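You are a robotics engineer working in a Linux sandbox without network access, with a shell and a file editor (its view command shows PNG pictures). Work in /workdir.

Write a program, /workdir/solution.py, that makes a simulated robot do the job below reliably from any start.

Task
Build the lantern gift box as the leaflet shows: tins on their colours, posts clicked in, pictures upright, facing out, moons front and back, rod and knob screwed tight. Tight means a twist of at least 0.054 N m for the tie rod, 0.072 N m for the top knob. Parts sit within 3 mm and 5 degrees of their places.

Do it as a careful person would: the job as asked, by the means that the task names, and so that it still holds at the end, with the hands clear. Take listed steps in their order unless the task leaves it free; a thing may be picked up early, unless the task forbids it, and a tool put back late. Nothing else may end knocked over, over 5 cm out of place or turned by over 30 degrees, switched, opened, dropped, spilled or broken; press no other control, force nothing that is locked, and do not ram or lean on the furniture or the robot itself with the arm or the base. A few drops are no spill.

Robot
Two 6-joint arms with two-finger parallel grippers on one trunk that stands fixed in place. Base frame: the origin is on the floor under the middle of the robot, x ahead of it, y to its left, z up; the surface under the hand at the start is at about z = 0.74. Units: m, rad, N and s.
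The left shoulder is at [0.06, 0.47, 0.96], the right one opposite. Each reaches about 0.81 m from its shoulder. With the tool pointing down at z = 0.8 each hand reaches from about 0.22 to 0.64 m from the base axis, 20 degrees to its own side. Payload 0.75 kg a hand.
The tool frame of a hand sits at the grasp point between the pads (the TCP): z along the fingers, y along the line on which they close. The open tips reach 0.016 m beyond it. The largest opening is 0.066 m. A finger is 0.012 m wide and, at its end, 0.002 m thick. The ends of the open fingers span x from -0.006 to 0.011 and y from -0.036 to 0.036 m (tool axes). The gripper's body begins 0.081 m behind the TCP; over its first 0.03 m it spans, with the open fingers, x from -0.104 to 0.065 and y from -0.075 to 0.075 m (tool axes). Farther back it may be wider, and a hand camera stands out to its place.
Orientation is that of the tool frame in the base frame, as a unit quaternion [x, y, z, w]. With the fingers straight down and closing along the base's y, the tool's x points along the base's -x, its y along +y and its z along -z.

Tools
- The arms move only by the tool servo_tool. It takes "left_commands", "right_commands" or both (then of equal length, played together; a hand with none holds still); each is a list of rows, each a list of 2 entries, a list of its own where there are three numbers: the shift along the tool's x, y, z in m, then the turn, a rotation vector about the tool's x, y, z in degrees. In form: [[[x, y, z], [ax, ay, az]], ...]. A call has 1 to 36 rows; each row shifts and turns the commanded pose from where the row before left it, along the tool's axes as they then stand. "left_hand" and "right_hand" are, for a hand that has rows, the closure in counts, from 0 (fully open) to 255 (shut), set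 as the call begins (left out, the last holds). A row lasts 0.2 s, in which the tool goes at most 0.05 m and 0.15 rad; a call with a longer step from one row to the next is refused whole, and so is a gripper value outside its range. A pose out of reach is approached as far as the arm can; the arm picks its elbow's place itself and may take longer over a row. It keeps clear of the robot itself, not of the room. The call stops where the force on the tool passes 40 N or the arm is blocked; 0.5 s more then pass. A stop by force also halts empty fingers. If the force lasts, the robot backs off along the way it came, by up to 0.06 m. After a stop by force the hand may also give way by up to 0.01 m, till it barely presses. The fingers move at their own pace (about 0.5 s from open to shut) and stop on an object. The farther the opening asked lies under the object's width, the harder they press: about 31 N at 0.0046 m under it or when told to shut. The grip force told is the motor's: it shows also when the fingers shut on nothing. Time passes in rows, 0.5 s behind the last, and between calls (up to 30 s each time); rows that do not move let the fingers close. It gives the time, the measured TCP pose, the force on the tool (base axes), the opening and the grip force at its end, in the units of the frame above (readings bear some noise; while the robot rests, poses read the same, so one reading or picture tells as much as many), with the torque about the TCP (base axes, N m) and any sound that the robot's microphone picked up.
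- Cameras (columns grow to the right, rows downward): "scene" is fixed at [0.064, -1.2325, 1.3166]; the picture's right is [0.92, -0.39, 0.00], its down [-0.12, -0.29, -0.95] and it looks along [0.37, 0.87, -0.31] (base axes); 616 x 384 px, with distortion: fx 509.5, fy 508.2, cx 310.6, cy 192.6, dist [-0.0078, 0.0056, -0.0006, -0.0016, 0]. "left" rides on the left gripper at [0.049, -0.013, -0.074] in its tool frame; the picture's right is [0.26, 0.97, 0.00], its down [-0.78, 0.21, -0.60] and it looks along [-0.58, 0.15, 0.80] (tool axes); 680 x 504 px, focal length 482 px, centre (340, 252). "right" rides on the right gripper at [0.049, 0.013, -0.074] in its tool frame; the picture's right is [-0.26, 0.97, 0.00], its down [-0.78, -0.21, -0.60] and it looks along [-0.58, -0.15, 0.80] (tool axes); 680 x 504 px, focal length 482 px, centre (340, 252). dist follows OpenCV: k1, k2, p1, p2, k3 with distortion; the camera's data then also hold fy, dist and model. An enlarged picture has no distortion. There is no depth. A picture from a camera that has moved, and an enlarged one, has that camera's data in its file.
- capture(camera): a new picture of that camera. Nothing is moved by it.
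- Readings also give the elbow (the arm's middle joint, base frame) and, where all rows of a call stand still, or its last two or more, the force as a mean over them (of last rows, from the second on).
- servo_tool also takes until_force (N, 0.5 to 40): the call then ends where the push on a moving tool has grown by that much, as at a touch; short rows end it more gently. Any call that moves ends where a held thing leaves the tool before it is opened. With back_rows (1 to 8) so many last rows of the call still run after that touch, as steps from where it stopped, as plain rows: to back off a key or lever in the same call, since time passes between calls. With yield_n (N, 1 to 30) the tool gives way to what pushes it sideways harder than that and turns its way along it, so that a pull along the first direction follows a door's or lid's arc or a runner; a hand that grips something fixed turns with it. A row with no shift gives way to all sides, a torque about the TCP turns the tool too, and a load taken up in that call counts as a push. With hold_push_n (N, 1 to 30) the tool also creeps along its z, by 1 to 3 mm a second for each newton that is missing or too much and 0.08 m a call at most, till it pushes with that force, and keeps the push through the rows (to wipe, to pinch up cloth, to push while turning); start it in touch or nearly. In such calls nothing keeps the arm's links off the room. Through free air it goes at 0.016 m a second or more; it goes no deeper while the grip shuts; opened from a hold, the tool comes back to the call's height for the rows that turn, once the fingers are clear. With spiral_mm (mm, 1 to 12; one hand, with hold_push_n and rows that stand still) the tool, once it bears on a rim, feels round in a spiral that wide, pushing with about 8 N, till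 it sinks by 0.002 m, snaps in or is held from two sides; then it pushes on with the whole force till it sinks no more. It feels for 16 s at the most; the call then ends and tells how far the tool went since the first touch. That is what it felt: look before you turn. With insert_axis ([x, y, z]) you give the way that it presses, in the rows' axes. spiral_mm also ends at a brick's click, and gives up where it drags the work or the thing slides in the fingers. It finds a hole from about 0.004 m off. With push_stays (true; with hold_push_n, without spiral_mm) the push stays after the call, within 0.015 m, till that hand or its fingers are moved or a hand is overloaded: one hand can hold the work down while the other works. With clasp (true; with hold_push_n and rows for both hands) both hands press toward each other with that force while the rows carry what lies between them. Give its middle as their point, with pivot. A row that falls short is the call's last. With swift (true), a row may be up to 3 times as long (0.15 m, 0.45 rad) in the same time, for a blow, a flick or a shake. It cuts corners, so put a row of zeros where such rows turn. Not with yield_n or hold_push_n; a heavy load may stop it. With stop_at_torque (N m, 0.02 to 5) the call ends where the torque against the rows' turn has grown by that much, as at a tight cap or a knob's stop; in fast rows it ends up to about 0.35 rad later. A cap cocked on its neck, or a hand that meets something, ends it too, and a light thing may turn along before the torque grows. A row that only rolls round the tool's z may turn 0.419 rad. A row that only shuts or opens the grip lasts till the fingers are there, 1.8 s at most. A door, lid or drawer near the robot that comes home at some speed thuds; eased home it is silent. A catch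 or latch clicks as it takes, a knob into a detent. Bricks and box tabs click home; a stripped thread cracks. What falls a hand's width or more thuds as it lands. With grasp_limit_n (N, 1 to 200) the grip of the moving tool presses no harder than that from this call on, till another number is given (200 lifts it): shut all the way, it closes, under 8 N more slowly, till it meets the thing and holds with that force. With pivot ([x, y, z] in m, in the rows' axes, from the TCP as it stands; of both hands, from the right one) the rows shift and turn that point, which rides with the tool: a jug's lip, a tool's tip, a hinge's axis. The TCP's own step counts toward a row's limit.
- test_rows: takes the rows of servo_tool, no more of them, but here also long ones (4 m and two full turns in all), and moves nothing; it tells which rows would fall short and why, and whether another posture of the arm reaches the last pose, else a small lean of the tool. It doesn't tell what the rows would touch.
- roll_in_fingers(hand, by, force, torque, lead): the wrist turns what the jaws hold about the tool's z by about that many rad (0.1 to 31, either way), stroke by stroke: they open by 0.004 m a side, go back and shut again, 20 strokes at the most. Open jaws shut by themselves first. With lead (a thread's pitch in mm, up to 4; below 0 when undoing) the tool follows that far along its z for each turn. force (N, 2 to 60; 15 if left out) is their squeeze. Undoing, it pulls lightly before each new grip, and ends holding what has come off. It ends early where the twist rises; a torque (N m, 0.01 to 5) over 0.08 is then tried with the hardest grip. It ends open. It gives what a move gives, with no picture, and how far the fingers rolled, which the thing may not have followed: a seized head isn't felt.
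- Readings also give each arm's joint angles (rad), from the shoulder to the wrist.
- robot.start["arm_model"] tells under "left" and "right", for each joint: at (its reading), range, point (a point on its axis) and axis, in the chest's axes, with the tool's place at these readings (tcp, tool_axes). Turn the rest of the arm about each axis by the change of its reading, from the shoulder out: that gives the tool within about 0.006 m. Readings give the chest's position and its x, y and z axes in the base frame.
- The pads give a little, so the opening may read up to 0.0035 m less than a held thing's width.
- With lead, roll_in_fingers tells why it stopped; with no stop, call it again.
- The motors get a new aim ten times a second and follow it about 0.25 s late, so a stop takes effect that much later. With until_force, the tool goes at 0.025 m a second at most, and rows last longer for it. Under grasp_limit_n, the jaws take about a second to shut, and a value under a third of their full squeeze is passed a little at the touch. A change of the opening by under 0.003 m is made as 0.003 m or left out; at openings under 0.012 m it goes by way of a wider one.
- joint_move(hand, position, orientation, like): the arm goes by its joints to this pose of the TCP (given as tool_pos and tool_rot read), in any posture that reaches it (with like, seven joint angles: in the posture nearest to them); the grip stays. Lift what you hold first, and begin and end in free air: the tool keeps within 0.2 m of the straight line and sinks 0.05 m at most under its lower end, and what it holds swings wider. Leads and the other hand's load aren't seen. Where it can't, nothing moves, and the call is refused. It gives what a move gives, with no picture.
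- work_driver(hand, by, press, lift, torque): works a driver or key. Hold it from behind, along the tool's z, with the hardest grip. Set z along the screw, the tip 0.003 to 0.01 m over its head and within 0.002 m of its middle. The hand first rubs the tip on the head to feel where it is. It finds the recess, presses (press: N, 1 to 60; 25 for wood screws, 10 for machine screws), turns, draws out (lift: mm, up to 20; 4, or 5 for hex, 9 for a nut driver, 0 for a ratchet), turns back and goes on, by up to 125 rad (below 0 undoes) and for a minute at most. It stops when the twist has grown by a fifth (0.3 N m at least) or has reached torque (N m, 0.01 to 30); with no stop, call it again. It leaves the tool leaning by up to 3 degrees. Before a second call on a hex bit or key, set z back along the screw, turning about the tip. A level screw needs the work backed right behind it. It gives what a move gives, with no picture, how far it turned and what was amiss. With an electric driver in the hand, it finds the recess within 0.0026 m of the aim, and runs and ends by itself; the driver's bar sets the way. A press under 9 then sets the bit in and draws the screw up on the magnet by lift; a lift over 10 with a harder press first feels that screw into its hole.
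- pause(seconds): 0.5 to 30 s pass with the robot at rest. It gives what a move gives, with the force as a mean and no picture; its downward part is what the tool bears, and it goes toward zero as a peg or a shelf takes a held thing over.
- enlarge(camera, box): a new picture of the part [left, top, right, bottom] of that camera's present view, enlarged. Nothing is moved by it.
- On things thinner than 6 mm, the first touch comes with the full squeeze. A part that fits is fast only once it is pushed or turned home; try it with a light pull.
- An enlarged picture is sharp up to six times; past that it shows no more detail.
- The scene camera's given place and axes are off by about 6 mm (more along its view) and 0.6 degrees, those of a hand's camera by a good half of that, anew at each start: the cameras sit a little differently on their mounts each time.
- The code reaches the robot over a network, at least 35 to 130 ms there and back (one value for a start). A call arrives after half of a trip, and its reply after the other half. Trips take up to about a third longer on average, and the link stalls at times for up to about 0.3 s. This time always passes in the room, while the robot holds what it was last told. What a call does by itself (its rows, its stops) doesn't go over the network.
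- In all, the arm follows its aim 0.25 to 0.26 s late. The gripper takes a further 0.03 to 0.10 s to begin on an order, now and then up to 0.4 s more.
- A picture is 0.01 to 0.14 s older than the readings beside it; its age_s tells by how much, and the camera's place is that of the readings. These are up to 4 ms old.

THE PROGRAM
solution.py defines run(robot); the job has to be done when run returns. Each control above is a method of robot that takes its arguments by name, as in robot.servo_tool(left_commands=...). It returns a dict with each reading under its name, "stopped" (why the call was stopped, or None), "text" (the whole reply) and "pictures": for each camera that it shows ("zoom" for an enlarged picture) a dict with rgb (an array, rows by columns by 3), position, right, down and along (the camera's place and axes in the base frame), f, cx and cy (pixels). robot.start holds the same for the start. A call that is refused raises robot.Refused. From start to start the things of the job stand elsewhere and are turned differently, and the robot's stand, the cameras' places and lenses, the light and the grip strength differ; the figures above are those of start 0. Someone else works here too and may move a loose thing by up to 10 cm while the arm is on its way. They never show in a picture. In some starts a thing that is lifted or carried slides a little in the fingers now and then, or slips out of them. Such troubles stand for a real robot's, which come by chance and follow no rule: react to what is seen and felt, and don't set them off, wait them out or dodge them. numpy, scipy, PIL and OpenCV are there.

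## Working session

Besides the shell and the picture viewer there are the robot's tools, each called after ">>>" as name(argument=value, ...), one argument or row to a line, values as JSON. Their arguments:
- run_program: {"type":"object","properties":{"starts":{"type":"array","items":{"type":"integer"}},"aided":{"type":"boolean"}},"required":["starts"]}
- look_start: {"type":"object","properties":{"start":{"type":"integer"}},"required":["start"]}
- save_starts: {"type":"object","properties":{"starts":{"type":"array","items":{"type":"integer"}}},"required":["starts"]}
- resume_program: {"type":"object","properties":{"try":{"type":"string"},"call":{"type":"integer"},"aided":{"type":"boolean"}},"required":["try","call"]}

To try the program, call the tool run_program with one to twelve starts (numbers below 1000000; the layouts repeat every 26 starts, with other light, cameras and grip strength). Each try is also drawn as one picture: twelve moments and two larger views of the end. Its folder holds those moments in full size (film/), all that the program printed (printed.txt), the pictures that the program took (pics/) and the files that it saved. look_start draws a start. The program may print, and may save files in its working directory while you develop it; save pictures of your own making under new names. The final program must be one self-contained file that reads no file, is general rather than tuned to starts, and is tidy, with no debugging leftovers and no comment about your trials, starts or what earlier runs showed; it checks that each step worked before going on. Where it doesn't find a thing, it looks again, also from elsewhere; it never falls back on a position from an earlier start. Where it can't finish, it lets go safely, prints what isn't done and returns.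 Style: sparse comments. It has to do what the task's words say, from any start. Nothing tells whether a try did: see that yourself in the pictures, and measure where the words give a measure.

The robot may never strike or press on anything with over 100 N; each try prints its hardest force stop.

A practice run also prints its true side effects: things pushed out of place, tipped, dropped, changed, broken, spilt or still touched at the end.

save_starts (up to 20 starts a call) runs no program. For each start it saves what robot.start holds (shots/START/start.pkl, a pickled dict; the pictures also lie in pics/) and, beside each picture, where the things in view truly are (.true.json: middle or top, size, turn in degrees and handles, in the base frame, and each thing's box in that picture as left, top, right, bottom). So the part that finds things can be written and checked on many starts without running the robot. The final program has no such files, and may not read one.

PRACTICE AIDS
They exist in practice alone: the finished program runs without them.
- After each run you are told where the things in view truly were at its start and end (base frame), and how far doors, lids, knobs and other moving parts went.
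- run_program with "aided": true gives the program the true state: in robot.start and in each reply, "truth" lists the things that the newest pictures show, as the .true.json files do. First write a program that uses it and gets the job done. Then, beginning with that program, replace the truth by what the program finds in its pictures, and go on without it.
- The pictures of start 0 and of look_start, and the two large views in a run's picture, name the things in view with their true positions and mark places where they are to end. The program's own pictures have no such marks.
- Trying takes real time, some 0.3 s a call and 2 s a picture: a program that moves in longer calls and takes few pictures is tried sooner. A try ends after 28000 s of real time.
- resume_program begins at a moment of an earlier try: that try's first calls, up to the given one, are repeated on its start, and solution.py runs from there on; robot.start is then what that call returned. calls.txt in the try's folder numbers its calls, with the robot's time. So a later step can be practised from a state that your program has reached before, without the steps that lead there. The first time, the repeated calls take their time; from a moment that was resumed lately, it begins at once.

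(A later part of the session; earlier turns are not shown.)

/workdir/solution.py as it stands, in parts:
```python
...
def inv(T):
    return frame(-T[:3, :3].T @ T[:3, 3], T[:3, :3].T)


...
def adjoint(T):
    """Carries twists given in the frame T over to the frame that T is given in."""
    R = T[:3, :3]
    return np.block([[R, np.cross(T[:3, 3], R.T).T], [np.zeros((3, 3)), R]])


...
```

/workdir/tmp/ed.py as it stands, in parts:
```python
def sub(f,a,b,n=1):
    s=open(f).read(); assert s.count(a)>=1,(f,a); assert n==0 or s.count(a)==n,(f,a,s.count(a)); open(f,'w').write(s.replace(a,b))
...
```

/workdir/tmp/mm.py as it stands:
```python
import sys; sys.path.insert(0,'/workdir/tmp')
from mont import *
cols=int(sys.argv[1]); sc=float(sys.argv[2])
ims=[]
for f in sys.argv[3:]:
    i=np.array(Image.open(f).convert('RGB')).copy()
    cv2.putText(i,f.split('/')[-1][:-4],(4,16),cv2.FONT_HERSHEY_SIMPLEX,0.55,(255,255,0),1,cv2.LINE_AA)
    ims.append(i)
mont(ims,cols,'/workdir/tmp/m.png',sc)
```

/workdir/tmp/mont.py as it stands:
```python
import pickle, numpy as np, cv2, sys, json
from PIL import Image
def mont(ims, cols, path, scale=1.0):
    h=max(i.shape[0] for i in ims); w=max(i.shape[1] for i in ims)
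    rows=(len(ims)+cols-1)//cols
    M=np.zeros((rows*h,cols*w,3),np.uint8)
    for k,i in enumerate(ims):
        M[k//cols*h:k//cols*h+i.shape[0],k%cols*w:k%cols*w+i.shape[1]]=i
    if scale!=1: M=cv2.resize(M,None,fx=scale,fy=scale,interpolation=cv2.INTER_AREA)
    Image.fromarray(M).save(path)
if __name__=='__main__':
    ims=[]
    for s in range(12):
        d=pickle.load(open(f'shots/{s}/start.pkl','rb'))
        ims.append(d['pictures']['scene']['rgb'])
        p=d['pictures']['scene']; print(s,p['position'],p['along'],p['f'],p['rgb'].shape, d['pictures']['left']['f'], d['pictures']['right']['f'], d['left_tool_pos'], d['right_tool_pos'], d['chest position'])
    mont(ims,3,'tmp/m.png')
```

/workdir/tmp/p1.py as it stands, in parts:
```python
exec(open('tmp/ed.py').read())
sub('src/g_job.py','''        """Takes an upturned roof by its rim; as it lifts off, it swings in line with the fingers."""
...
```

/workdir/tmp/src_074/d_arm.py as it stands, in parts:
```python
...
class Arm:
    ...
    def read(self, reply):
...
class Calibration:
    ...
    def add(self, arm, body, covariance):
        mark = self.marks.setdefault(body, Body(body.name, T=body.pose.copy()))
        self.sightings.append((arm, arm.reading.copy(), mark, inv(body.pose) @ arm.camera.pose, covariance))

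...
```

```bash
cd /workdir && sed -n 335,373p src/d_arm.py
```

```text
    def solve(self):
        marks = list(dict.fromkeys(s[2] for s in self.sightings))
        size = 24 + 6 * len(marks)
        for _ in range(5):
            H, g, misses = np.zeros((size, size)), np.zeros(size), []

            def term(miss, covariance, blocks, robust=False):
                J, W = np.zeros((6, size)), np.linalg.inv(covariance)
                for i, block in blocks:
                    J[:, i:i + 6] = block
                W = W / (1 + robust * miss @ W @ miss / 20)
                H[:] += J.T @ W @ J
                g[:] -= J.T @ W @ miss
            for k, arm in enumerate(self.arms):
                mount, covariance = self.mounts[arm]
                term(arm.offsets, np.diag(np.array([1.2, 1, 1, 2.5, 2.5, 3]) * DEG) ** 2, [(12 * k, np.eye(6))])
                term(untwist(inv(mount) @ arm.camera.T), covariance, [(12 * k + 6, np.eye(6))])
            for k, mark in enumerate(marks):
                flat = level(*mark.place[:2], TABLE + FEET * (mark.name == "base"), yaw_of(mark.T))
                term(untwist(inv(flat) @ mark.T), np.diag(spread((500, 500, 1), (0.1, 0.1, 90)) ** 2), [(24 + 6 * k, np.eye(6))])
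            for arm, reading, mark, seen, covariance in self.sightings:
                q = reading + arm.offsets
                camera = arm.chain.pose(q) @ arm.camera.T
                J = np.kron(np.eye(2), camera[:3, :3].T) @ arm.chain.jacobian(q, camera[:3, 3])
                noise = covariance + J @ J.T * 0.0006 ** 2 + np.diag(spread(0.15, 0.02) ** 2)
                miss, i = untwist(inv(mark.T @ seen) @ camera), 12 * self.arms.index(arm)
                term(miss, noise, [(i, J), (i + 6, np.eye(6)), (24 + 6 * marks.index(mark), -adjoint(inv(seen)))], _ > 1)
                misses.append(miss @ np.linalg.solve(noise, miss))  #dbg
            steps = np.linalg.solve(H, g).reshape(-1, 6)
            for k, arm in enumerate(self.arms):
                arm.offsets = arm.offsets + steps[2 * k]
                arm.camera.T = arm.camera.T @ twist(steps[2 * k + 1])
            for mark, step in zip(marks, steps[4:]):
                mark.T = mark.T @ twist(step)
        self.misses = np.array(misses)  #dbg
        for arm in self.arms:
            arm.update()
        for body, mark in self.marks.items():
            body.T = mark.T.copy()
```

```bash
cd /workdir && python - <<'E'
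exec(open('tmp/ed.py').read())
sub('src/d_arm.py',"""        size = 24 + 6 * len(marks)
        for _ in range(5):""","""        size = 24 + 6 * len(marks)
        for sweep in range(5):""",1)
sub('src/d_arm.py',"-adjoint(inv(seen)))], _ > 1)","-adjoint(inv(seen)))], sweep > 1)",1)
E
python build.py dev/aided.py dev/full.py && python dev/dry.py 3 | tail -3
python build.py final && python - <<'E'
import ast,builtins,re
src=open('/workdir/solution.py').read()
t=ast.parse(src)
# undefined-name and unused-name check
import symtable
top=symtable.symtable(src,'s','exec')
defined={s.get_name() for s in top.get_symbols() if s.is_assigned() or s.is_imported() or s.is_namespace()}
used=set()
def walk(tab):
    for s in tab.get_symbols():
        if s.is_referenced() and (s.is_global() or tab is top):
            used.add(s.get_name())
            if s.get_name() not in defined and not hasattr(builtins,s.get_name()): print('UNDEF',s.get_name(),tab.get_name())
        if tab.get_type()=='function' and s.is_local() and s.is_assigned() and not s.is_referenced() and s.get_name()!='_':
            def ref(t2,n):
                return any((n in [x.get_name() for x in c.get_symbols() if x.is_free()]) or ref(c,n) for c in t2.get_children())
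            if not ref(tab,s.get_name()): print('unused local',tab.get_name(),s.get_name())
    for c in tab.get_children(): walk(c)
walk(top)
print('unused globals',defined-used)
stores={n.attr for n in ast.walk(t) if isinstance(n,ast.Attribute) and isinstance(n.ctx,ast.Store)}
loads={n.attr for n in ast.walk(t) if isinstance(n,ast.Attribute) and isinstance(n.ctx,ast.Load)}
print('attrs stored never loaded',stores-loads)
meths={n.name for c in ast.walk(t) if isinstance(c,ast.ClassDef) for n in c.body if isinstance(n,ast.FunctionDef)}
print('methods never used',meths-loads)
selfloads={n.attr for n in ast.walk(t) if isinstance(n,ast.Attribute) and isinstance(n.ctx,ast.Load) and isinstance(n.value,ast.Name) and n.value.id in('self','arm','part','body','roof','panel','knob')}
cls={x.id for c in ast.walk(t) if isinstance(c,ast.ClassDef) for n in c.body if isinstance(n,ast.Assign) for tg in n.targets for x in ast.walk(tg) if isinstance(x,ast.Name)}
print('loaded never defined',selfloads-stores-meths-cls)
E
```

```text
3 done 21 791 52
unused local lathe t
unused local probes steps
unused local tints hue
unused local panel_shape half
unused local panel_shape margin
unused local solve l1
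unused local solve l2
unused local solve misses
unused local free p
unused local travel a
unused local rate points
unused local survey_rack patch
unused local survey_rack face
unused local find_loose spread_out
unused local find_loose patch
unused local postures core
unused local postures rolls
unused local roof_poses near
unused local roof_poses x
unused local roof_poses y
unused local way_to_bench lane
unused local bring_rack attempt
unused local return_rack attempt
unused local stand attempt
unused local turn_up places
unused local lead_in hole
unused local lead_in attempt
unused local place_tin places
unused local place_post socket
unused local place_post places
unused local seek attempt
unused local place_rod foot
unused local slot_panel attempt
unused local way_to_stop y
unused local way_to_stop pivot
unused local tip_up rock
unused local pick_up_panel attempt
unused local place_panel core
unused local place_roof goal
unused local place_roof attempt
unused local stand_knob spots
unused local stand_knob lying
unused local place_knob attempt
unused local place_knob foot
unused globals {'run'}
attrs stored never loaded set()
methods never used set()
loaded never defined set()
```

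```bash
cd /workdir && cat > tmp/lint.py <<'E'
import ast
t=ast.parse(open('/workdir/solution.py').read())
for f in ast.walk(t):
    if isinstance(f,ast.FunctionDef):
        st={n.id for n in ast.walk(f) if isinstance(n,ast.Name) and isinstance(n.ctx,ast.Store)}|{a.arg for a in f.args.args}
        ld={n.id for n in ast.walk(f) if isinstance(n,ast.Name) and isinstance(n.ctx,ast.Load)}
        u=st-ld-{'_','attempt','self'}
        if u: print(f.name,f.lineno,u)
E
python tmp/lint.py; grep -n "misses" src/*.py; grep -n "#dbg" src/*.py | grep -v "note(" 
```

```text
solve 1118 {'misses'}
src/d_arm.py:339:            H, g, misses = np.zeros((size, size)), np.zeros(size), []
src/d_arm.py:362:                misses.append(miss @ np.linalg.solve(noise, miss))  #dbg
src/d_arm.py:369:        self.misses = np.array(misses)  #dbg
src/b_vision.py:432:    fit.fits = best_fit.fits = [round(float(f[0]), 1) for f in fits]  #dbg
src/d_arm.py:151:        SPENT[0] -= time.time()  #dbg
src/d_arm.py:156:        SPENT[0] += time.time()  #dbg
src/d_arm.py:160:        trace(self, tool, arguments, self.reply)  #dbg
src/d_arm.py:298:        CALLS[0] += 1  #dbg
src/d_arm.py:299:        SPENT[1] -= time.time()  #dbg
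src/d_arm.py:301:        SPENT[1] += time.time()  #dbg
src/d_arm.py:362:                misses.append(miss @ np.linalg.solve(noise, miss))  #dbg
src/d_arm.py:369:        self.misses = np.array(misses)  #dbg
src/e_cell.py:224:        snap(view, targets, scene, "sight")  #dbg
src/e_cell.py:286:                    chosen = (round(cost), round(room / MM, 1), len(ranked))  #dbg
src/e_cell.py:311:        self.stats = [fit.support([part], v) for v in views], fit.support([part]), fit.support(box), best_fit.fits  #dbg
src/e_cell.py:313:        for view in views: snap(view, [part] + box, self.scene, "watch")  #dbg
src/f_find.py:176:        snap(view, self.family(self.rack) if stocked else [part], self.scene, "take")  #dbg
src/f_find.py:190:        snap(view, [part] + box, self.scene, "seated")  #dbg
src/f_find.py:284:        self.stats = worth, hits, share  #dbg
src/f_find.py:286:        for view in views: snap(view, [part], scene, "loose")  #dbg
src/f_find.py:340:                    for view in views: snap(view, [roof], scene, "roof")  #dbg
src/f_find.py:402:        for view in views: snap(view, [knob], scene, "knob")  #dbg
src/g_job.py:203:        before = arm.pose  #dbg
src/h_run.py:69:            save(self, f"step{self.done}")  #dbg
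```

```bash
cd /workdir && python - <<'E'
exec(open('tmp/ed.py').read())
sub('src/d_arm.py',"            H, g, misses = np.zeros((size, size)), np.zeros(size), []\n","            H, g = np.zeros((size, size)), np.zeros(size)\n            misses = []  #dbg\n",1)
E
python build.py dev/aided.py dev/full.py && python dev/dry.py 6 | tail -3
python build.py final && python tmp/lint.py && python -c "
import importlib.util as u
s=u.spec_from_file_location('s','/workdir/solution.py'); m=u.module_from_spec(s); s.loader.exec_module(m); print(m.run)" && cp solution.py tmp/final_a.py && rm -rf tmp/src_076 && cp -r src tmp/src_076; sed -n 1,32p solution.py; grep -n "print(" solution.py
```

```text
6 done 21 820 40
<function run at 0x7f3e40b8b7e0>
"""Builds the lantern gift box with two soft arms, guided by edge models fitted to the hand cameras' pictures."""
import functools
import itertools

import cv2
import numpy as np
from scipy.spatial import ConvexHull
from scipy.spatial.transform import Rotation

MM = 1e-3
DEG = np.pi / 180
EX, EY, EZ = np.eye(3)


class Trouble(Exception):
    pass


class NoView(Trouble):
    pass


class NoGrip(Trouble):
    pass


class Missing(Trouble):
    def __init__(self, body, what="isn't where it was"):
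        super().__init__(f"the {body.name} {what}")
        self.body = body


2758:                print(f"Stopped because {trouble}. Not done: {', '.join(name for name, _ in steps[self.done:])}.")
2765:                print(f"The {arm.side} hand isn't parked because {trouble}.")
```

>>> run_program(
  starts=[187,188,189,190,191,192,193,194,195,196,197,198],
  aided=false,
)

```text
start 187: the program ran to its end; ended at 1836 s after 982 calls; force stops 0; side effects: none; picture: runs/076_start187/film.png
truly, at the start (base frame, m): lantern base middle [0.53, 0.003, 0.76], turned -87.0 degrees; tea tin middle [0.443, 0.215, 0.799], turned -89.0 degrees; tea tin middle [0.441, 0.351, 0.799], turned -89.0 degrees; tea tin middle [0.444, 0.147, 0.799], turned -89.0 degrees; tea tin middle [0.442, 0.283, 0.799], turned -89.0 degrees; moon panel middle [0.597, 0.319, 0.815], turned -89.0 degrees; blossom panel middle [0.599, 0.183, 0.815], turned -89.0 degrees; moon panel middle [0.659, 0.32, 0.815], turned -89.0 degrees; blossom panel middle [0.661, 0.184, 0.815], turned -89.0 degrees; large roof middle [0.629, -0.247, 0.775], turned -89.0 degrees; small roof middle [0.446, -0.189, 0.766], turned 146.0 degrees; corner post middle [0.517, 0.302, 0.825], turned -89.0 degrees; corner post middle [0.518, 0.25, 0.825], turned -89.0 degrees; corner post middle [0.518, 0.198, 0.825], turned -89.0 degrees; corner post middle [0.519, 0.146, 0.825], turned -89.0 degrees; tie rod middle [0.516, 0.354, 0.852], turned -89.0 degrees
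truly, at the end (base frame, m): lantern base middle [0.28, 0.0, 0.76], turned -91.0 degrees; moon panel middle [0.214, 0.002, 0.836], turned -91.0 degrees; blossom panel middle [0.282, 0.066, 0.836], turned 179.0 degrees; large roof middle [0.279, 0.0, 0.92], turned -1.0 degrees; small roof middle [0.279, 0.0, 0.958], turned 179.0 degrees; corner post middle [0.212, -0.065, 0.83], turned 89.0 degrees; corner post middle [0.215, 0.067, 0.83], turned -91.0 degrees; corner post middle [0.347, 0.065, 0.83], turned -91.0 degrees; top knob middle [0.28, 0.0, 0.994], turned 95.0 degrees; lantern parts stand middle [0.541, 0.249, 0.753], turned -81.0 degrees

start 188: the program ran to its end; ended at 1827 s after 983 calls; force stops 0; side effects: none; picture: runs/076_start188/film.png
truly, at the start (base frame, m): lantern base middle [0.529, -0.109, 0.76], turned -172.0 degrees; tea tin middle [0.462, 0.115, 0.799], turned -87.0 degrees; tea tin middle [0.456, 0.251, 0.799], turned -87.0 degrees; tea tin middle [0.465, 0.048, 0.799], turned -87.0 degrees; tea tin middle [0.459, 0.183, 0.799], turned -87.0 degrees; moon panel middle [0.612, 0.224, 0.815], turned -87.0 degrees; blossom panel middle [0.618, 0.089, 0.815], turned -87.0 degrees; moon panel middle [0.675, 0.227, 0.815], turned -87.0 degrees; blossom panel middle [0.681, 0.091, 0.815], turned -87.0 degrees; large roof middle [0.64, -0.345, 0.775], turned -90.0 degrees; small roof middle [0.438, -0.314, 0.766], turned 117.0 degrees; corner post middle [0.533, 0.205, 0.825], turned -87.0 degrees; corner post middle [0.535, 0.153, 0.825], turned -87.0 degrees; corner post middle [0.538, 0.101, 0.825], turned -87.0 degrees; corner post middle [0.54, 0.049, 0.825], turned -87.0 degrees; tie rod middle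 [0.531, 0.257, 0.852], turned -87.0 degrees
truly, at the end (base frame, m): lantern base middle [0.278, 0.001, 0.76], turned -180.0 degrees; moon panel middle [0.277, -0.065, 0.836], turned 0.0 degrees; moon panel middle [0.278, 0.068, 0.836], turned -180.0 degrees; large roof middle [0.277, 0.001, 0.92], turned 0.0 degrees; small roof middle [0.277, 0.001, 0.958], turned 180.0 degrees; corner post middle [0.212, -0.065, 0.83], turned 90.0 degrees; corner post middle [0.344, -0.065, 0.83], turned -91.0 degrees; corner post middle [0.343, 0.067, 0.83], turned 179.0 degrees; top knob middle [0.278, 0.001, 0.994], turned 41.0 degrees; orange t-shirt middle [0.471, 0.618, 0.776], its own corners (two of the hem, then the upper outer ends) [[0.475, 0.539, 0.745], [0.467, 0.611, 0.745], [0.569, 0.667, 0.745], [0.394, 0.563, 0.745]], the middle of its top edge [0.493, 0.702, 0.749], 20% lying open; garment tub middle [0.48, 0.615, 0.782], turned 0.0 degrees; roof board middle [0.575, -0.345, 0.747], turned -90.0 degrees

start 189: the program ran to its end; ended at 1842 s after 940 calls; force stops 0; side effects: none; picture: runs/076_start189/film.png
truly, at the start (base frame, m): lantern base middle [0.556, -0.121, 0.76], turned -3.0 degrees; tea tin middle [0.451, 0.116, 0.799], turned -87.0 degrees; tea tin middle [0.444, 0.252, 0.799], turned -87.0 degrees; tea tin middle [0.454, 0.048, 0.799], turned -87.0 degrees; tea tin middle [0.447, 0.184, 0.799], turned -87.0 degrees; moon panel middle [0.601, 0.225, 0.815], turned -87.0 degrees; blossom panel middle [0.607, 0.089, 0.815], turned -87.0 degrees; moon panel middle [0.663, 0.228, 0.815], turned -87.0 degrees; blossom panel middle [0.67, 0.092, 0.815], turned -87.0 degrees; large roof middle [0.624,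 -0.365, 0.775], turned -84.0 degrees; small roof middle [0.451, -0.34, 0.766], turned -84.0 degrees; corner post middle [0.521, 0.205, 0.825], turned -87.0 degrees; corner post middle [0.524, 0.153, 0.825], turned -87.0 degrees; corner post middle [0.526, 0.101, 0.825], turned -87.0 degrees; corner post middle [0.529, 0.049, 0.825], turned -87.0 degrees; tie rod middle [0.519, 0.257, 0.852], turned -87.0 degrees
truly, at the end (base frame, m): lantern base middle [0.281, -0.004, 0.76], turned 0.0 degrees; moon panel middle [0.281, -0.069, 0.836], turned 0.0 degrees; moon panel middle [0.282, 0.063, 0.836], turned 179.0 degrees; large roof middle [0.281, -0.004, 0.92], turned 0.0 degrees; small roof middle [0.28, -0.004, 0.958], turned 0.0 degrees; corner post middle [0.214, -0.069, 0.83], turned 90.0 degrees; corner post middle [0.346, -0.07, 0.83], turned -90.0 degrees; corner post middle [0.347, 0.062, 0.83], turned 179.0 degrees; top knob middle [0.281, -0.003, 0.994], turned 171.0 degrees; orange t-shirt middle [0.471, 0.618, 0.776], its own corners (two of the hem, then the upper outer ends) [[0.475, 0.539, 0.745], [0.467, 0.611, 0.745], [0.569, 0.667, 0.745], [0.394, 0.563, 0.745]], the middle of its top edge [0.493, 0.702, 0.749], 20% lying open; garment tub middle [0.48, 0.615, 0.782], turned 0.0 degrees; roof board middle [0.559, -0.372, 0.747], turned -84.0 degrees

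start 190: the program ran to its end; ended at 1782 s after 929 calls; force stops 0; side effects: none; picture: runs/076_start190/film.png
truly, at the start (base frame, m): lantern base middle [0.543, -0.003, 0.76], turned -96.0 degrees; tea tin middle [0.449, 0.223, 0.799], turned -92.0 degrees; tea tin middle [0.454, 0.359, 0.799], turned -92.0 degrees; tea tin middle [0.446, 0.155, 0.799], turned -92.0 degrees; tea tin middle [0.451, 0.291, 0.799], turned -92.0 degrees; moon panel middle [0.608, 0.319, 0.815], turned -92.0 degrees; blossom panel middle [0.602, 0.183, 0.815], turned -92.0 degrees; moon panel middle [0.67, 0.316, 0.815], turned -92.0 degrees; blossom panel middle [0.665, 0.18, 0.815], turned -92.0 degrees; large roof middle [0.62, -0.26, 0.775], turned -100.0 degrees; small roof middle [0.46, -0.19, 0.766], turned -100.0 degrees; corner post middle [0.527, 0.306, 0.825], turned -92.0 degrees; corner post middle [0.525, 0.254, 0.825], turned -92.0 degrees; corner post middle [0.523, 0.202, 0.825], turned -92.0 degrees; corner post middle [0.521, 0.15, 0.825], turned -92.0 degrees; tie rod middle [0.529, 0.358, 0.852], turned -92.0 degrees
truly, at the end (base frame, m): lantern base middle [0.286, 0.002, 0.76], turned -90.0 degrees; moon panel middle [0.22, 0.003, 0.836], turned -90.0 degrees; blossom panel middle [0.287, 0.067, 0.836], turned 180.0 degrees; large roof middle [0.285, 0.001, 0.92], turned 0.0 degrees; small roof middle [0.285, 0.001, 0.958], turned -90.0 degrees; corner post middle [0.219, -0.064, 0.83], turned 89.0 degrees; corner post middle [0.22, 0.068, 0.83], turned -91.0 degrees; corner post middle [0.352, 0.067, 0.83], turned -90.0 degrees; top knob middle [0.286, 0.002, 0.994], turned 100.0 degrees; lantern parts stand middle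 [0.553, 0.254, 0.753], turned -92.0 degrees; roof board middle [0.556, -0.249, 0.747], turned -100.0 degrees

start 191: the program ran to its end; ended at 1671 s after 867 calls; force stops 0; side effects: none; picture: runs/076_start191/film.png
truly, at the start (base frame, m): lantern base middle [0.516, -0.008, 0.76], turned -91.0 degrees; tea tin middle [0.442, 0.211, 0.799], turned -92.0 degrees; tea tin middle [0.445, 0.347, 0.799], turned -92.0 degrees; tea tin middle [0.44, 0.143, 0.799], turned -92.0 degrees; tea tin middle [0.443, 0.279, 0.799], turned -92.0 degrees; moon panel middle [0.599, 0.308, 0.815], turned -92.0 degrees; blossom panel middle [0.596, 0.172, 0.815], turned -92.0 degrees; moon panel middle [0.662, 0.307, 0.815], turned -92.0 degrees; blossom panel middle [0.658, 0.171, 0.815], turned -92.0 degrees; large roof middle [0.637, -0.246, 0.775], turned -91.0 degrees; small roof middle [0.422, -0.196, 0.766], turned -167.0 degrees; corner post middle [0.519, 0.295, 0.825], turned -92.0 degrees; corner post middle [0.517, 0.243, 0.825], turned -92.0 degrees; corner post middle [0.516, 0.191, 0.825], turned -92.0 degrees; corner post middle [0.515, 0.139, 0.825], turned -92.0 degrees; tie rod middle [0.52, 0.347, 0.852], turned -92.0 degrees
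truly, at the end (base frame, m): lantern base middle [0.282, 0.004, 0.76], turned -91.0 degrees; blossom panel middle [0.281, -0.062, 0.836], turned -1.0 degrees; blossom panel middle [0.284, 0.07, 0.836], turned 179.0 degrees; large roof middle [0.281, 0.004, 0.92], turned -1.0 degrees; small roof middle [0.281, 0.004, 0.958], turned -91.0 degrees; corner post middle [0.215, -0.061, 0.83], turned 89.0 degrees; corner post middle [0.347, -0.063, 0.83], turned 89.0 degrees; corner post middle [0.217, 0.071, 0.83], turned -91.0 degrees; corner post middle [0.349, 0.069, 0.83], turned -91.0 degrees; top knob middle [0.282, 0.004, 0.994], turned 45.0 degrees; lantern parts stand middle [0.547, 0.244, 0.753], turned -91.0 degrees

start 192: the program ran to its end; ended at 1690 s after 881 calls; force stops 0; side effects: none; picture: runs/076_start192/film.png
truly, at the start (base frame, m): lantern base middle [0.533, 0.0, 0.76], turned 88.0 degrees; tea tin middle [0.455, 0.226, 0.799], turned -90.0 degrees; tea tin middle [0.455, 0.362, 0.799], turned -90.0 degrees; tea tin middle [0.455, 0.158, 0.799], turned -90.0 degrees; tea tin middle [0.455, 0.294, 0.799], turned -90.0 degrees; moon panel middle [0.61, 0.328, 0.815], turned -90.0 degrees; blossom panel middle [0.61, 0.192, 0.815], turned -90.0 degrees; moon panel middle [0.673, 0.328, 0.815], turned -90.0 degrees; blossom panel middle [0.673, 0.192, 0.815], turned -90.0 degrees; large roof middle [0.64, -0.245, 0.775], turned -90.0 degrees; small roof middle [0.428, -0.168, 0.766], turned 96.0 degrees; corner post middle [0.53, 0.312, 0.825], turned -90.0 degrees; corner post middle [0.53, 0.26, 0.825], turned -90.0 degrees; corner post middle [0.53, 0.208, 0.825], turned -90.0 degrees; corner post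 middle [0.53, 0.156, 0.825], turned -90.0 degrees; tie rod middle [0.53, 0.364, 0.852], turned -90.0 degrees
truly, at the end (base frame, m): lantern base middle [0.279, 0.005, 0.76], turned 88.0 degrees; blossom panel middle [0.277, -0.06, 0.836], turned -2.0 degrees; moon panel middle [0.213, 0.008, 0.836], turned -92.0 degrees; blossom panel middle [0.282, 0.071, 0.836], turned 178.0 degrees; large roof middle [0.279, 0.005, 0.92], turned -2.0 degrees; small roof middle [0.279, 0.006, 0.958], turned 178.0 degrees; corner post middle [0.21, -0.059, 0.83], turned 88.0 degrees; corner post middle [0.342, -0.063, 0.83], turned 88.0 degrees; corner post middle [0.215, 0.073, 0.83], turned -92.0 degrees; corner post middle [0.347, 0.069, 0.83], turned -92.0 degrees; top knob middle [0.279, 0.005, 0.994], turned -12.0 degrees; lantern parts stand middle [0.559, 0.263, 0.753], turned -90.0 degrees

start 193: the program ran to its end; ended at 1904 s after 954 calls; force stops 0; side effects: none; picture: runs/076_start193/film.png
truly, at the start (base frame, m): lantern base middle [0.616, -0.118, 0.76], turned 177.0 degrees; tea tin middle [0.455, 0.126, 0.799], turned -90.0 degrees; tea tin middle [0.455, 0.262, 0.799], turned -90.0 degrees; tea tin middle [0.455, 0.058, 0.799], turned -90.0 degrees; tea tin middle [0.455, 0.194, 0.799], turned -90.0 degrees; moon panel middle [0.61, 0.228, 0.815], turned -90.0 degrees; blossom panel middle [0.61, 0.092, 0.815], turned -90.0 degrees; moon panel middle [0.673, 0.228, 0.815], turned -90.0 degrees; blossom panel middle [0.673, 0.092, 0.815], turned -90.0 degrees; large roof middle [0.625, -0.343, 0.775], turned -89.0 degrees; small roof middle [0.44, -0.27, 0.766], turned 84.0 degrees; corner post middle [0.53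, 0.212, 0.825], turned -90.0 degrees; corner post middle [0.53, 0.16, 0.825], turned -90.0 degrees; corner post middle [0.53, 0.108, 0.825], turned -90.0 degrees; corner post middle [0.53, 0.056, 0.825], turned -90.0 degrees; tie rod middle [0.53, 0.264, 0.852], turned -90.0 degrees
truly, at the end (base frame, m): lantern base middle [0.284, 0.003, 0.76], turned 180.0 degrees; moon panel middle [0.283, -0.063, 0.836], turned 0.0 degrees; moon panel middle [0.285, 0.069, 0.836], turned 180.0 degrees; blossom panel middle [0.218, 0.003, 0.836], turned -91.0 degrees; large roof middle [0.284, 0.002, 0.92], turned 0.0 degrees; small roof middle [0.284, 0.002, 0.958], turned 180.0 degrees; corner post middle [0.218, -0.063, 0.83], turned 90.0 degrees; corner post middle [0.35, -0.064, 0.83], turned -91.0 degrees; corner post middle [0.219, 0.069, 0.83], turned -90.0 degrees; corner post middle [0.351, 0.068, 0.83], turned 179.0 degrees; top knob middle [0.284, 0.003, 0.994], turned -10.0 degrees; orange t-shirt middle [0.471, 0.618, 0.776], its own corners (two of the hem, then the upper outer ends) [[0.475, 0.539, 0.745], [0.467, 0.611, 0.745], [0.569, 0.667, 0.745], [0.394, 0.563, 0.745]], the middle of its top edge [0.493, 0.702, 0.749], 20% lying open; roof board middle [0.56, -0.344, 0.747], turned -89.0 degrees; garment tub middle [0.48, 0.615, 0.782], turned 0.0 degrees

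start 194: the program ran to its end; ended at 1693 s after 901 calls; force stops 0; side effects: none; picture: runs/076_start194/film.png
truly, at the start (base frame, m): lantern base middle [0.492, -0.101, 0.76], turned -102.0 degrees; tea tin middle [0.468, 0.124, 0.799], turned -88.0 degrees; tea tin middle [0.462, 0.259, 0.799], turned -88.0 degrees; tea tin middle [0.471, 0.056, 0.799], turned -88.0 degrees; tea tin middle [0.465, 0.191, 0.799], turned -88.0 degrees; moon panel middle [0.619, 0.232, 0.815], turned -88.0 degrees; blossom panel middle [0.625, 0.096, 0.815], turned -88.0 degrees; moon panel middle [0.681, 0.235, 0.815], turned -88.0 degrees; blossom panel middle [0.687, 0.099, 0.815], turned -88.0 degrees; large roof middle [0.593, -0.395, 0.775], turned 89.0 degrees; small roof middle [0.425, -0.298, 0.766], turned 99.0 degrees; corner post middle [0.539, 0.213, 0.825], turned -88.0 degrees; corner post middle [0.542, 0.161, 0.825], turned -88.0 degrees; corner post middle [0.544, 0.109, 0.825], turned -88.0 degrees; corner post middle [0.546, 0.057, 0.825], turned -88.0 degrees; tie rod middle [0.537, 0.265, 0.852], turned -88.0 degrees
truly, at the end (base frame, m): lantern base middle [0.274, 0.006, 0.76], turned -91.0 degrees; blossom panel middle [0.273, -0.06, 0.836], turned -1.0 degrees; blossom panel middle [0.275, 0.072, 0.836], turned 179.0 degrees; large roof middle [0.274, 0.007, 0.92], turned 179.0 degrees; small roof middle [0.274, 0.006, 0.958], turned 179.0 degrees; corner post middle [0.207, -0.059, 0.83], turned 89.0 degrees; corner post middle [0.339, -0.061, 0.83], turned -90.0 degrees; corner post middle [0.34, 0.071, 0.83], turned 179.0 degrees; top knob middle [0.274, 0.006, 0.994], turned -77.0 degrees; orange t-shirt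 middle [0.471, 0.618, 0.776], its own corners (two of the hem, then the upper outer ends) [[0.475, 0.539, 0.745], [0.467, 0.611, 0.745], [0.569, 0.667, 0.745], [0.394, 0.563, 0.745]], the middle of its top edge [0.493, 0.702, 0.749], 20% lying open; roof board middle [0.558, -0.364, 0.747], turned -91.0 degrees; garment tub middle [0.48, 0.615, 0.782], turned 0.0 degrees

start 195: the program ran to its end; ended at 1736 s after 910 calls; force stops 0; side effects: none; picture: runs/076_start195/film.png
truly, at the start (base frame, m): lantern base middle [0.492, -0.108, 0.76], turned 11.0 degrees; tea tin middle [0.468, 0.118, 0.799], turned -84.0 degrees; tea tin middle [0.454, 0.253, 0.799], turned -84.0 degrees; tea tin middle [0.474, 0.05, 0.799], turned -84.0 degrees; tea tin middle [0.461, 0.185, 0.799], turned -84.0 degrees; moon panel middle [0.612, 0.234, 0.815], turned -84.0 degrees; blossom panel middle [0.625, 0.099, 0.815], turned -84.0 degrees; moon panel middle [0.674, 0.24, 0.815], turned -84.0 degrees; blossom panel middle [0.688, 0.105, 0.815], turned -84.0 degrees; large roof middle [0.625, -0.344, 0.775], turned -90.0 degrees; small roof middle [0.426, -0.327, 0.766], turned 176.0 degrees; corner post middle [0.534, 0.211, 0.825], turned -84.0 degrees; corner post middle [0.539, 0.159, 0.825], turned -84.0 degrees; corner post middle [0.544, 0.107, 0.825], turned -84.0 degrees; corner post middle [0.549, 0.055, 0.825], turned -84.0 degrees; tie rod middle [0.529, 0.262, 0.852], turned -84.0 degrees
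truly, at the end (base frame, m): lantern base middle [0.288, 0.0, 0.76], turned 0.0 degrees; moon panel middle [0.288, -0.066, 0.836], turned 0.0 degrees; moon panel middle [0.288, 0.066, 0.836], turned -180.0 degrees; blossom panel middle [0.222, -0.001, 0.836], turned -90.0 degrees; large roof middle [0.287, 0.0, 0.92], turned 0.0 degrees; small roof middle [0.287, 0.0, 0.958], turned -90.0 degrees; corner post middle [0.222, -0.066, 0.83], turned 90.0 degrees; corner post middle [0.354, -0.066, 0.83], turned -89.0 degrees; corner post middle [0.222, 0.066, 0.83], turned -89.0 degrees; corner post middle [0.354, 0.066, 0.83], turned -91.0 degrees; top knob middle [0.288, 0.0, 0.994], turned 89.0 degrees; orange t-shirt middle [0.471, 0.618, 0.776], its own corners (two of the hem, then the upper outer ends) [[0.475, 0.539, 0.745], [0.467, 0.611, 0.745], [0.569, 0.667, 0.745], [0.394, 0.563, 0.745]], the middle of its top edge [0.493, 0.702, 0.749], 20% lying open; roof board middle [0.56, -0.345, 0.747], turned -90.0 degrees; garment tub middle [0.48, 0.615, 0.782], turned 0.0 degrees

start 196: the program ran to its end; ended at 1725 s after 886 calls; force stops 0; side effects: none; picture: runs/076_start196/film.png
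truly, at the start (base frame, m): lantern base middle [0.5, -0.122, 0.76], turned 83.0 degrees; tea tin middle [0.47, 0.128, 0.799], turned -94.0 degrees; tea tin middle [0.479, 0.264, 0.799], turned -94.0 degrees; tea tin middle [0.465, 0.06, 0.799], turned -94.0 degrees; tea tin middle [0.474, 0.196, 0.799], turned -94.0 degrees; moon panel middle [0.631, 0.219, 0.815], turned -94.0 degrees; blossom panel middle [0.622, 0.083, 0.815], turned -94.0 degrees; moon panel middle [0.694, 0.215, 0.815], turned -94.0 degrees; blossom panel middle [0.685, 0.079, 0.815], turned -94.0 degrees; large roof middle [0.623, -0.366, 0.775], turned -95.0 degrees; small roof middle [0.457, -0.31, 0.766], turned -95.0 degrees; corner post middle [0.551, 0.209, 0.825], turned -94.0 degrees; corner post middle [0.547, 0.157, 0.825], turned -94.0 degrees; corner post middle [0.543, 0.105, 0.825], turned -94.0 degrees; corner post middle [0.54, 0.053, 0.825], turned -94.0 degrees; tie rod middle [0.554, 0.26, 0.852], turned -94.0 degrees
truly, at the end (base frame, m): lantern base middle [0.282, 0.005, 0.76], turned 89.0 degrees; blossom panel middle [0.28, -0.061, 0.836], turned -1.0 degrees; moon panel middle [0.217, 0.007, 0.836], turned -92.0 degrees; blossom panel middle [0.283, 0.071, 0.836], turned 179.0 degrees; large roof middle [0.281, 0.005, 0.92], turned -1.0 degrees; small roof middle [0.281, 0.005, 0.958], turned -1.0 degrees; corner post middle [0.215, -0.06, 0.83], turned 88.0 degrees; corner post middle [0.347, -0.063, 0.83], turned -91.0 degrees; corner post middle [0.218, 0.072, 0.83], turned 178.0 degrees; corner post middle [0.35, 0.069, 0.83], turned 178.0 degrees; top knob middle [0.282, 0.005, 0.994], turned -16.0 degrees; orange t-shirt middle [0.471, 0.618, 0.776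], its own corners (two of the hem, then the upper outer ends) [[0.475, 0.539, 0.745], [0.467, 0.611, 0.745], [0.569, 0.667, 0.745], [0.394, 0.563, 0.745]], the middle of its top edge [0.493, 0.702, 0.749], 20% lying open; roof board middle [0.557, -0.361, 0.747], turned -95.0 degrees; garment tub middle [0.48, 0.615, 0.782], turned 0.0 degrees

start 197: the program ran to its end; ended at 1787 s after 961 calls; force stops 0; side effects: none; picture: runs/076_start197/film.png
truly, at the start (base frame, m): lantern base middle [0.559, -0.065, 0.76], turned -93.0 degrees; tea tin middle [0.466, 0.17, 0.799], turned -90.0 degrees; tea tin middle [0.465, 0.306, 0.799], turned -90.0 degrees; tea tin middle [0.466, 0.102, 0.799], turned -90.0 degrees; tea tin middle [0.466, 0.238, 0.799], turned -90.0 degrees; moon panel middle [0.621, 0.273, 0.815], turned -90.0 degrees; blossom panel middle [0.621, 0.137, 0.815], turned -90.0 degrees; moon panel middle [0.683, 0.273, 0.815], turned -90.0 degrees; blossom panel middle [0.684, 0.137, 0.815], turned -90.0 degrees; large roof middle [0.623, -0.322, 0.775], turned -95.0 degrees; small roof middle [0.435, -0.245, 0.766], turned -24.0 degrees; corner post middle [0.541, 0.256, 0.825], turned -90.0 degrees; corner post middle [0.541, 0.204, 0.825], turned -90.0 degrees; corner post middle [0.541, 0.152, 0.825], turned -90.0 degrees; corner post middle [0.541, 0.1, 0.825], turned -90.0 degrees; tie rod middle [0.54, 0.308, 0.852], turned -90.0 degrees
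truly, at the end (base frame, m): lantern base middle [0.273, 0.008, 0.76], turned -93.0 degrees; blossom panel middle [0.269, -0.058, 0.836], turned -3.0 degrees; blossom panel middle [0.277, 0.074, 0.836], turned 177.0 degrees; large roof middle [0.274, 0.008, 0.92], turned -3.0 degrees; small roof middle [0.274, 0.008, 0.958], turned -3.0 degrees; corner post middle [0.203, -0.055, 0.83], turned 86.0 degrees; corner post middle [0.335, -0.062, 0.83], turned -93.0 degrees; corner post middle [0.343, 0.07, 0.83], turned 176.0 degrees; top knob middle [0.273, 0.008, 0.994], turned 86.0 degrees; roof board middle [0.558, -0.317, 0.747], turned -95.0 degrees; orange t-shirt middle [0.471, 0.668, 0.776], its own corners (two of the hem, then the upper outer ends) [[0.475, 0.589, 0.745], [0.467, 0.661, 0.745], [0.569, 0.717, 0.745], [0.394, 0.613, 0.745]], the middle of its top edge [0.493, 0.752, 0.749], 20% lying open

start 198: the program ran to its end; ended at 1664 s after 888 calls; force stops 0; side effects: none; picture: runs/076_start198/film.png
truly, at the start (base frame, m): lantern base middle [0.548, -0.067, 0.76], turned -159.0 degrees; tea tin middle [0.455, 0.176, 0.799], turned -90.0 degrees; tea tin middle [0.455, 0.312, 0.799], turned -90.0 degrees; tea tin middle [0.455, 0.108, 0.799], turned -90.0 degrees; tea tin middle [0.455, 0.244, 0.799], turned -90.0 degrees; moon panel middle [0.61, 0.278, 0.815], turned -90.0 degrees; blossom panel middle [0.61, 0.142, 0.815], turned -90.0 degrees; moon panel middle [0.673, 0.278, 0.815], turned -90.0 degrees; blossom panel middle [0.673, 0.142, 0.815], turned -90.0 degrees; large roof middle [0.626, -0.321, 0.775], turned -93.0 degrees; small roof middle [0.459, -0.269, 0.766], turned -93.0 degrees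; corner post middle [0.53, 0.262, 0.825], turned -90.0 degrees; corner post middle [0.53, 0.21, 0.825], turned -90.0 degrees; corner post middle [0.53, 0.158, 0.825], turned -90.0 degrees; corner post middle [0.53, 0.106, 0.825], turned -90.0 degrees; tie rod middle [0.53, 0.314, 0.852], turned -90.0 degrees
truly, at the end (base frame, m): lantern base middle [0.288, 0.004, 0.76], turned 177.0 degrees; moon panel middle [0.285, -0.062, 0.836], turned -3.0 degrees; moon panel middle [0.292, 0.07, 0.836], turned 177.0 degrees; large roof middle [0.287, 0.004, 0.92], turned -3.0 degrees; small roof middle [0.287, 0.004, 0.958], turned -3.0 degrees; corner post middle [0.219, -0.059, 0.83], turned 87.0 degrees; corner post middle [0.351, -0.065, 0.83], turned -93.0 degrees; corner post middle [0.357, 0.067, 0.83], turned -93.0 degrees; top knob middle [0.288, 0.004, 0.994], turned 36.0 degrees; roof board middle [0.56, -0.317, 0.747], turned -94.0 degrees; orange t-shirt middle [0.471, 0.668, 0.776], its own corners (two of the hem, then the upper outer ends) [[0.475, 0.589, 0.745], [0.467, 0.661, 0.745], [0.569, 0.717, 0.745], [0.394, 0.613, 0.745]], the middle of its top edge [0.493, 0.752, 0.749], 20% lying open; garment tub middle [0.48, 0.665, 0.782], turned 0.0 degrees
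```

```bash
cd /workdir; for s in $(seq 187 198); do echo "$s: $(cat runs/076_start$s/printed.txt | head -3)"; done; ls runs/076_start187 runs/076_start187/film; python tmp/mm.py 4 0.62 $(for s in $(seq 187 198); do ls runs/076_start$s/film/11*|head -1; done)
```

```text
187: 
188: 
189: 
190: 
191: 
192: 
193: 
194: 
195: 
196: 
197: 
198: 
runs/076_start187:
calls.txt
film
film.png
pics
printed.txt
solution.py

runs/076_start187/film:
00_0s.png
01_60s.png
02_112s.png
03_182s.png
04_286s.png
05_443s.png
06_613s.png
07_794s.png
08_979s.png
09_1205s.png
10_1489s.png
11_1836s.png
```

View /workdir/runs/076_start187/film.png

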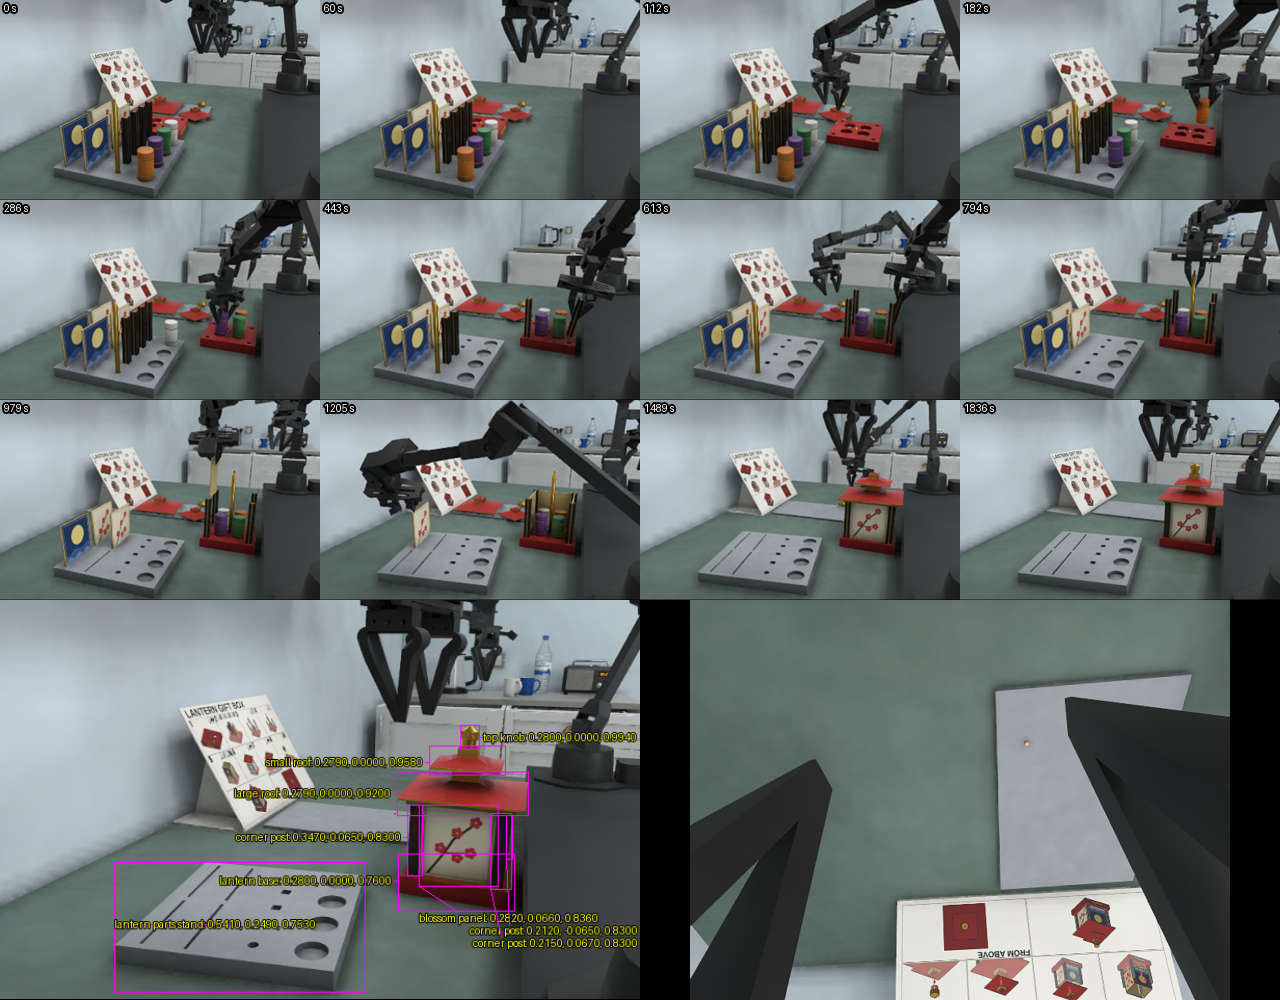

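View /workdir/tmp/m.png

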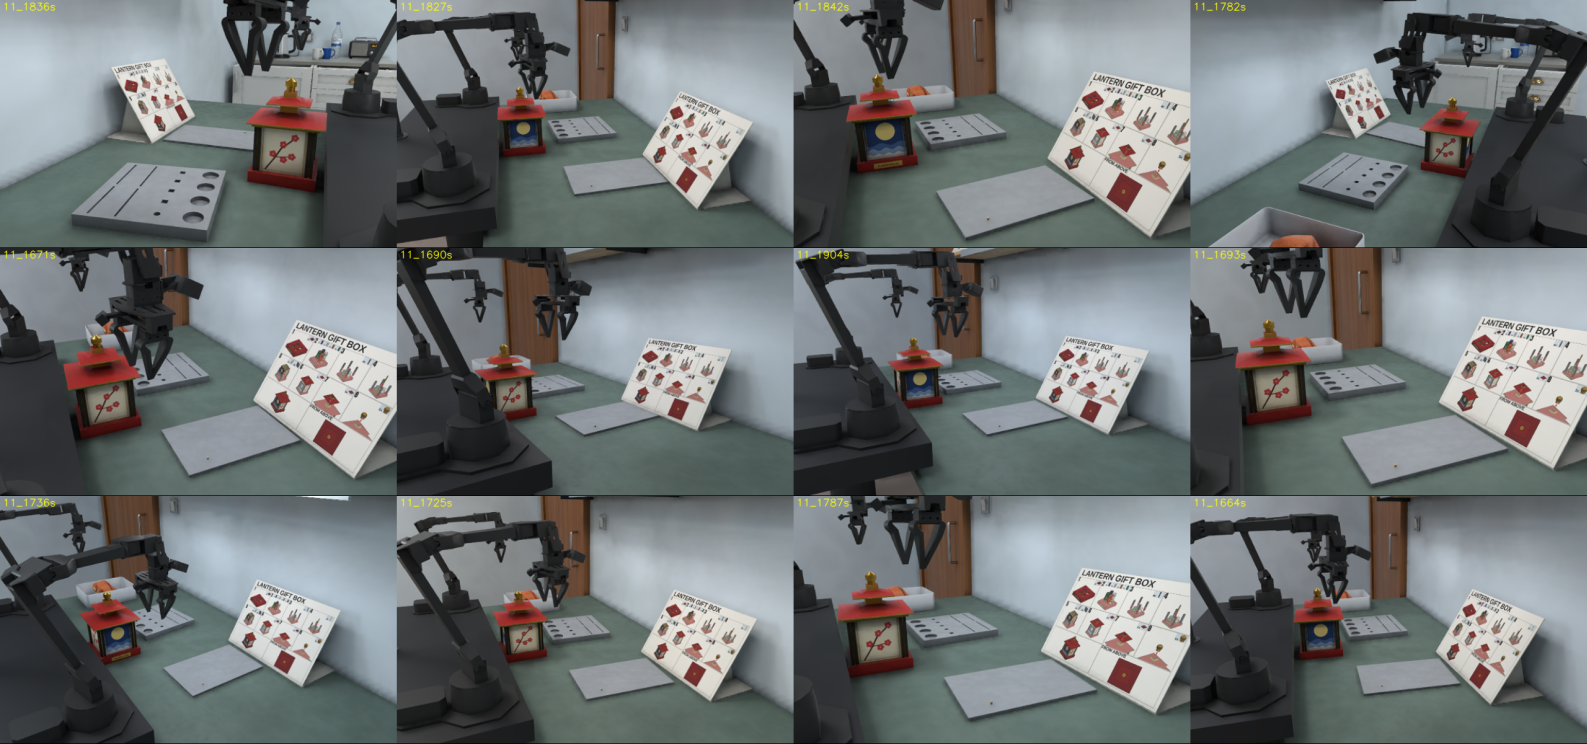

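```bash
cd /workdir && head -5 runs/076_start187/calls.txt; tail -30 runs/076_start187/calls.txt | cut -c1-220; ls runs/076_start187/pics | wc -l; cat tmp/tw2.py
```

```text
1 2.8 s servo_tool
2 5.3 s servo_tool
3 5.3 s capture
4 9.8 s servo_tool
5 9.9 s capture
953 1786.2 s servo_tool
954 1788.4 s servo_tool
955 1790.2 s servo_tool
956 1791.4 s servo_tool
957 1792.5 s servo_tool
958 1793.7 s servo_tool
959 1796.7 s servo_tool
960 1797.5 s servo_tool
961 1800.2 s servo_tool
962 1802.0 s servo_tool
963 1803.2 s servo_tool
964 1804.3 s servo_tool
965 1805.5 s servo_tool
966 1808.5 s servo_tool
967 1809.2 s servo_tool
968 1811.5 s servo_tool
969 1813.3 s servo_tool
970 1816.3 s servo_tool
971 1817.0 s servo_tool
972 1819.2 s servo_tool
973 1821.4 s servo_tool
974 1823.0 s servo_tool
975 1823.0 s capture
976 1824.2 s servo_tool
977 1825.4 s servo_tool
978 1827.2 s servo_tool
979 1830.2 s servo_tool
980 1831.1 s servo_tool
981 1832.3 s servo_tool
982 1835.9 s servo_tool
328
import sys,re,glob,numpy as np
np.set_printoptions(precision=2,suppress=True,linewidth=220)
R={'rod':[],'knob':[]}
for run in sys.argv[1:]:
  for f in sorted(glob.glob(f'runs/{run}_start*/log.txt')):
    tw=[]
    for l in open(f):
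        m=re.search(r'turned ([\d.\-]+) ([\d.\-e]+) ([\d.\-e]+) \[(.*)\]',l)
        if m: tw.append((float(m.group(1)),float(m.group(2)),float(m.group(3)),bool(m.group(4).strip())))
        if ('seated rod' in l or 'seated knob' in l) and tw:
            R[l.split()[2]].append((f[5:17],np.array(tw))); tw=[]
for k,v in R.items():
    print(k, 'free', np.mean([t[t[:,3]==0,1].mean() for _,t in v]).round(3), np.mean([t[t[:,3]==0,1].std(ddof=1) for _,t in v]).round(3), 'sd of means',np.std([t[t[:,3]==0,1].mean() for _,t in v]).round(3))
    for n,t in v:
        s=t[t[:,3]==1]; print(n,' '.join(f'{100*(x-.1):3.0f}' for x in s[:,1]))
```

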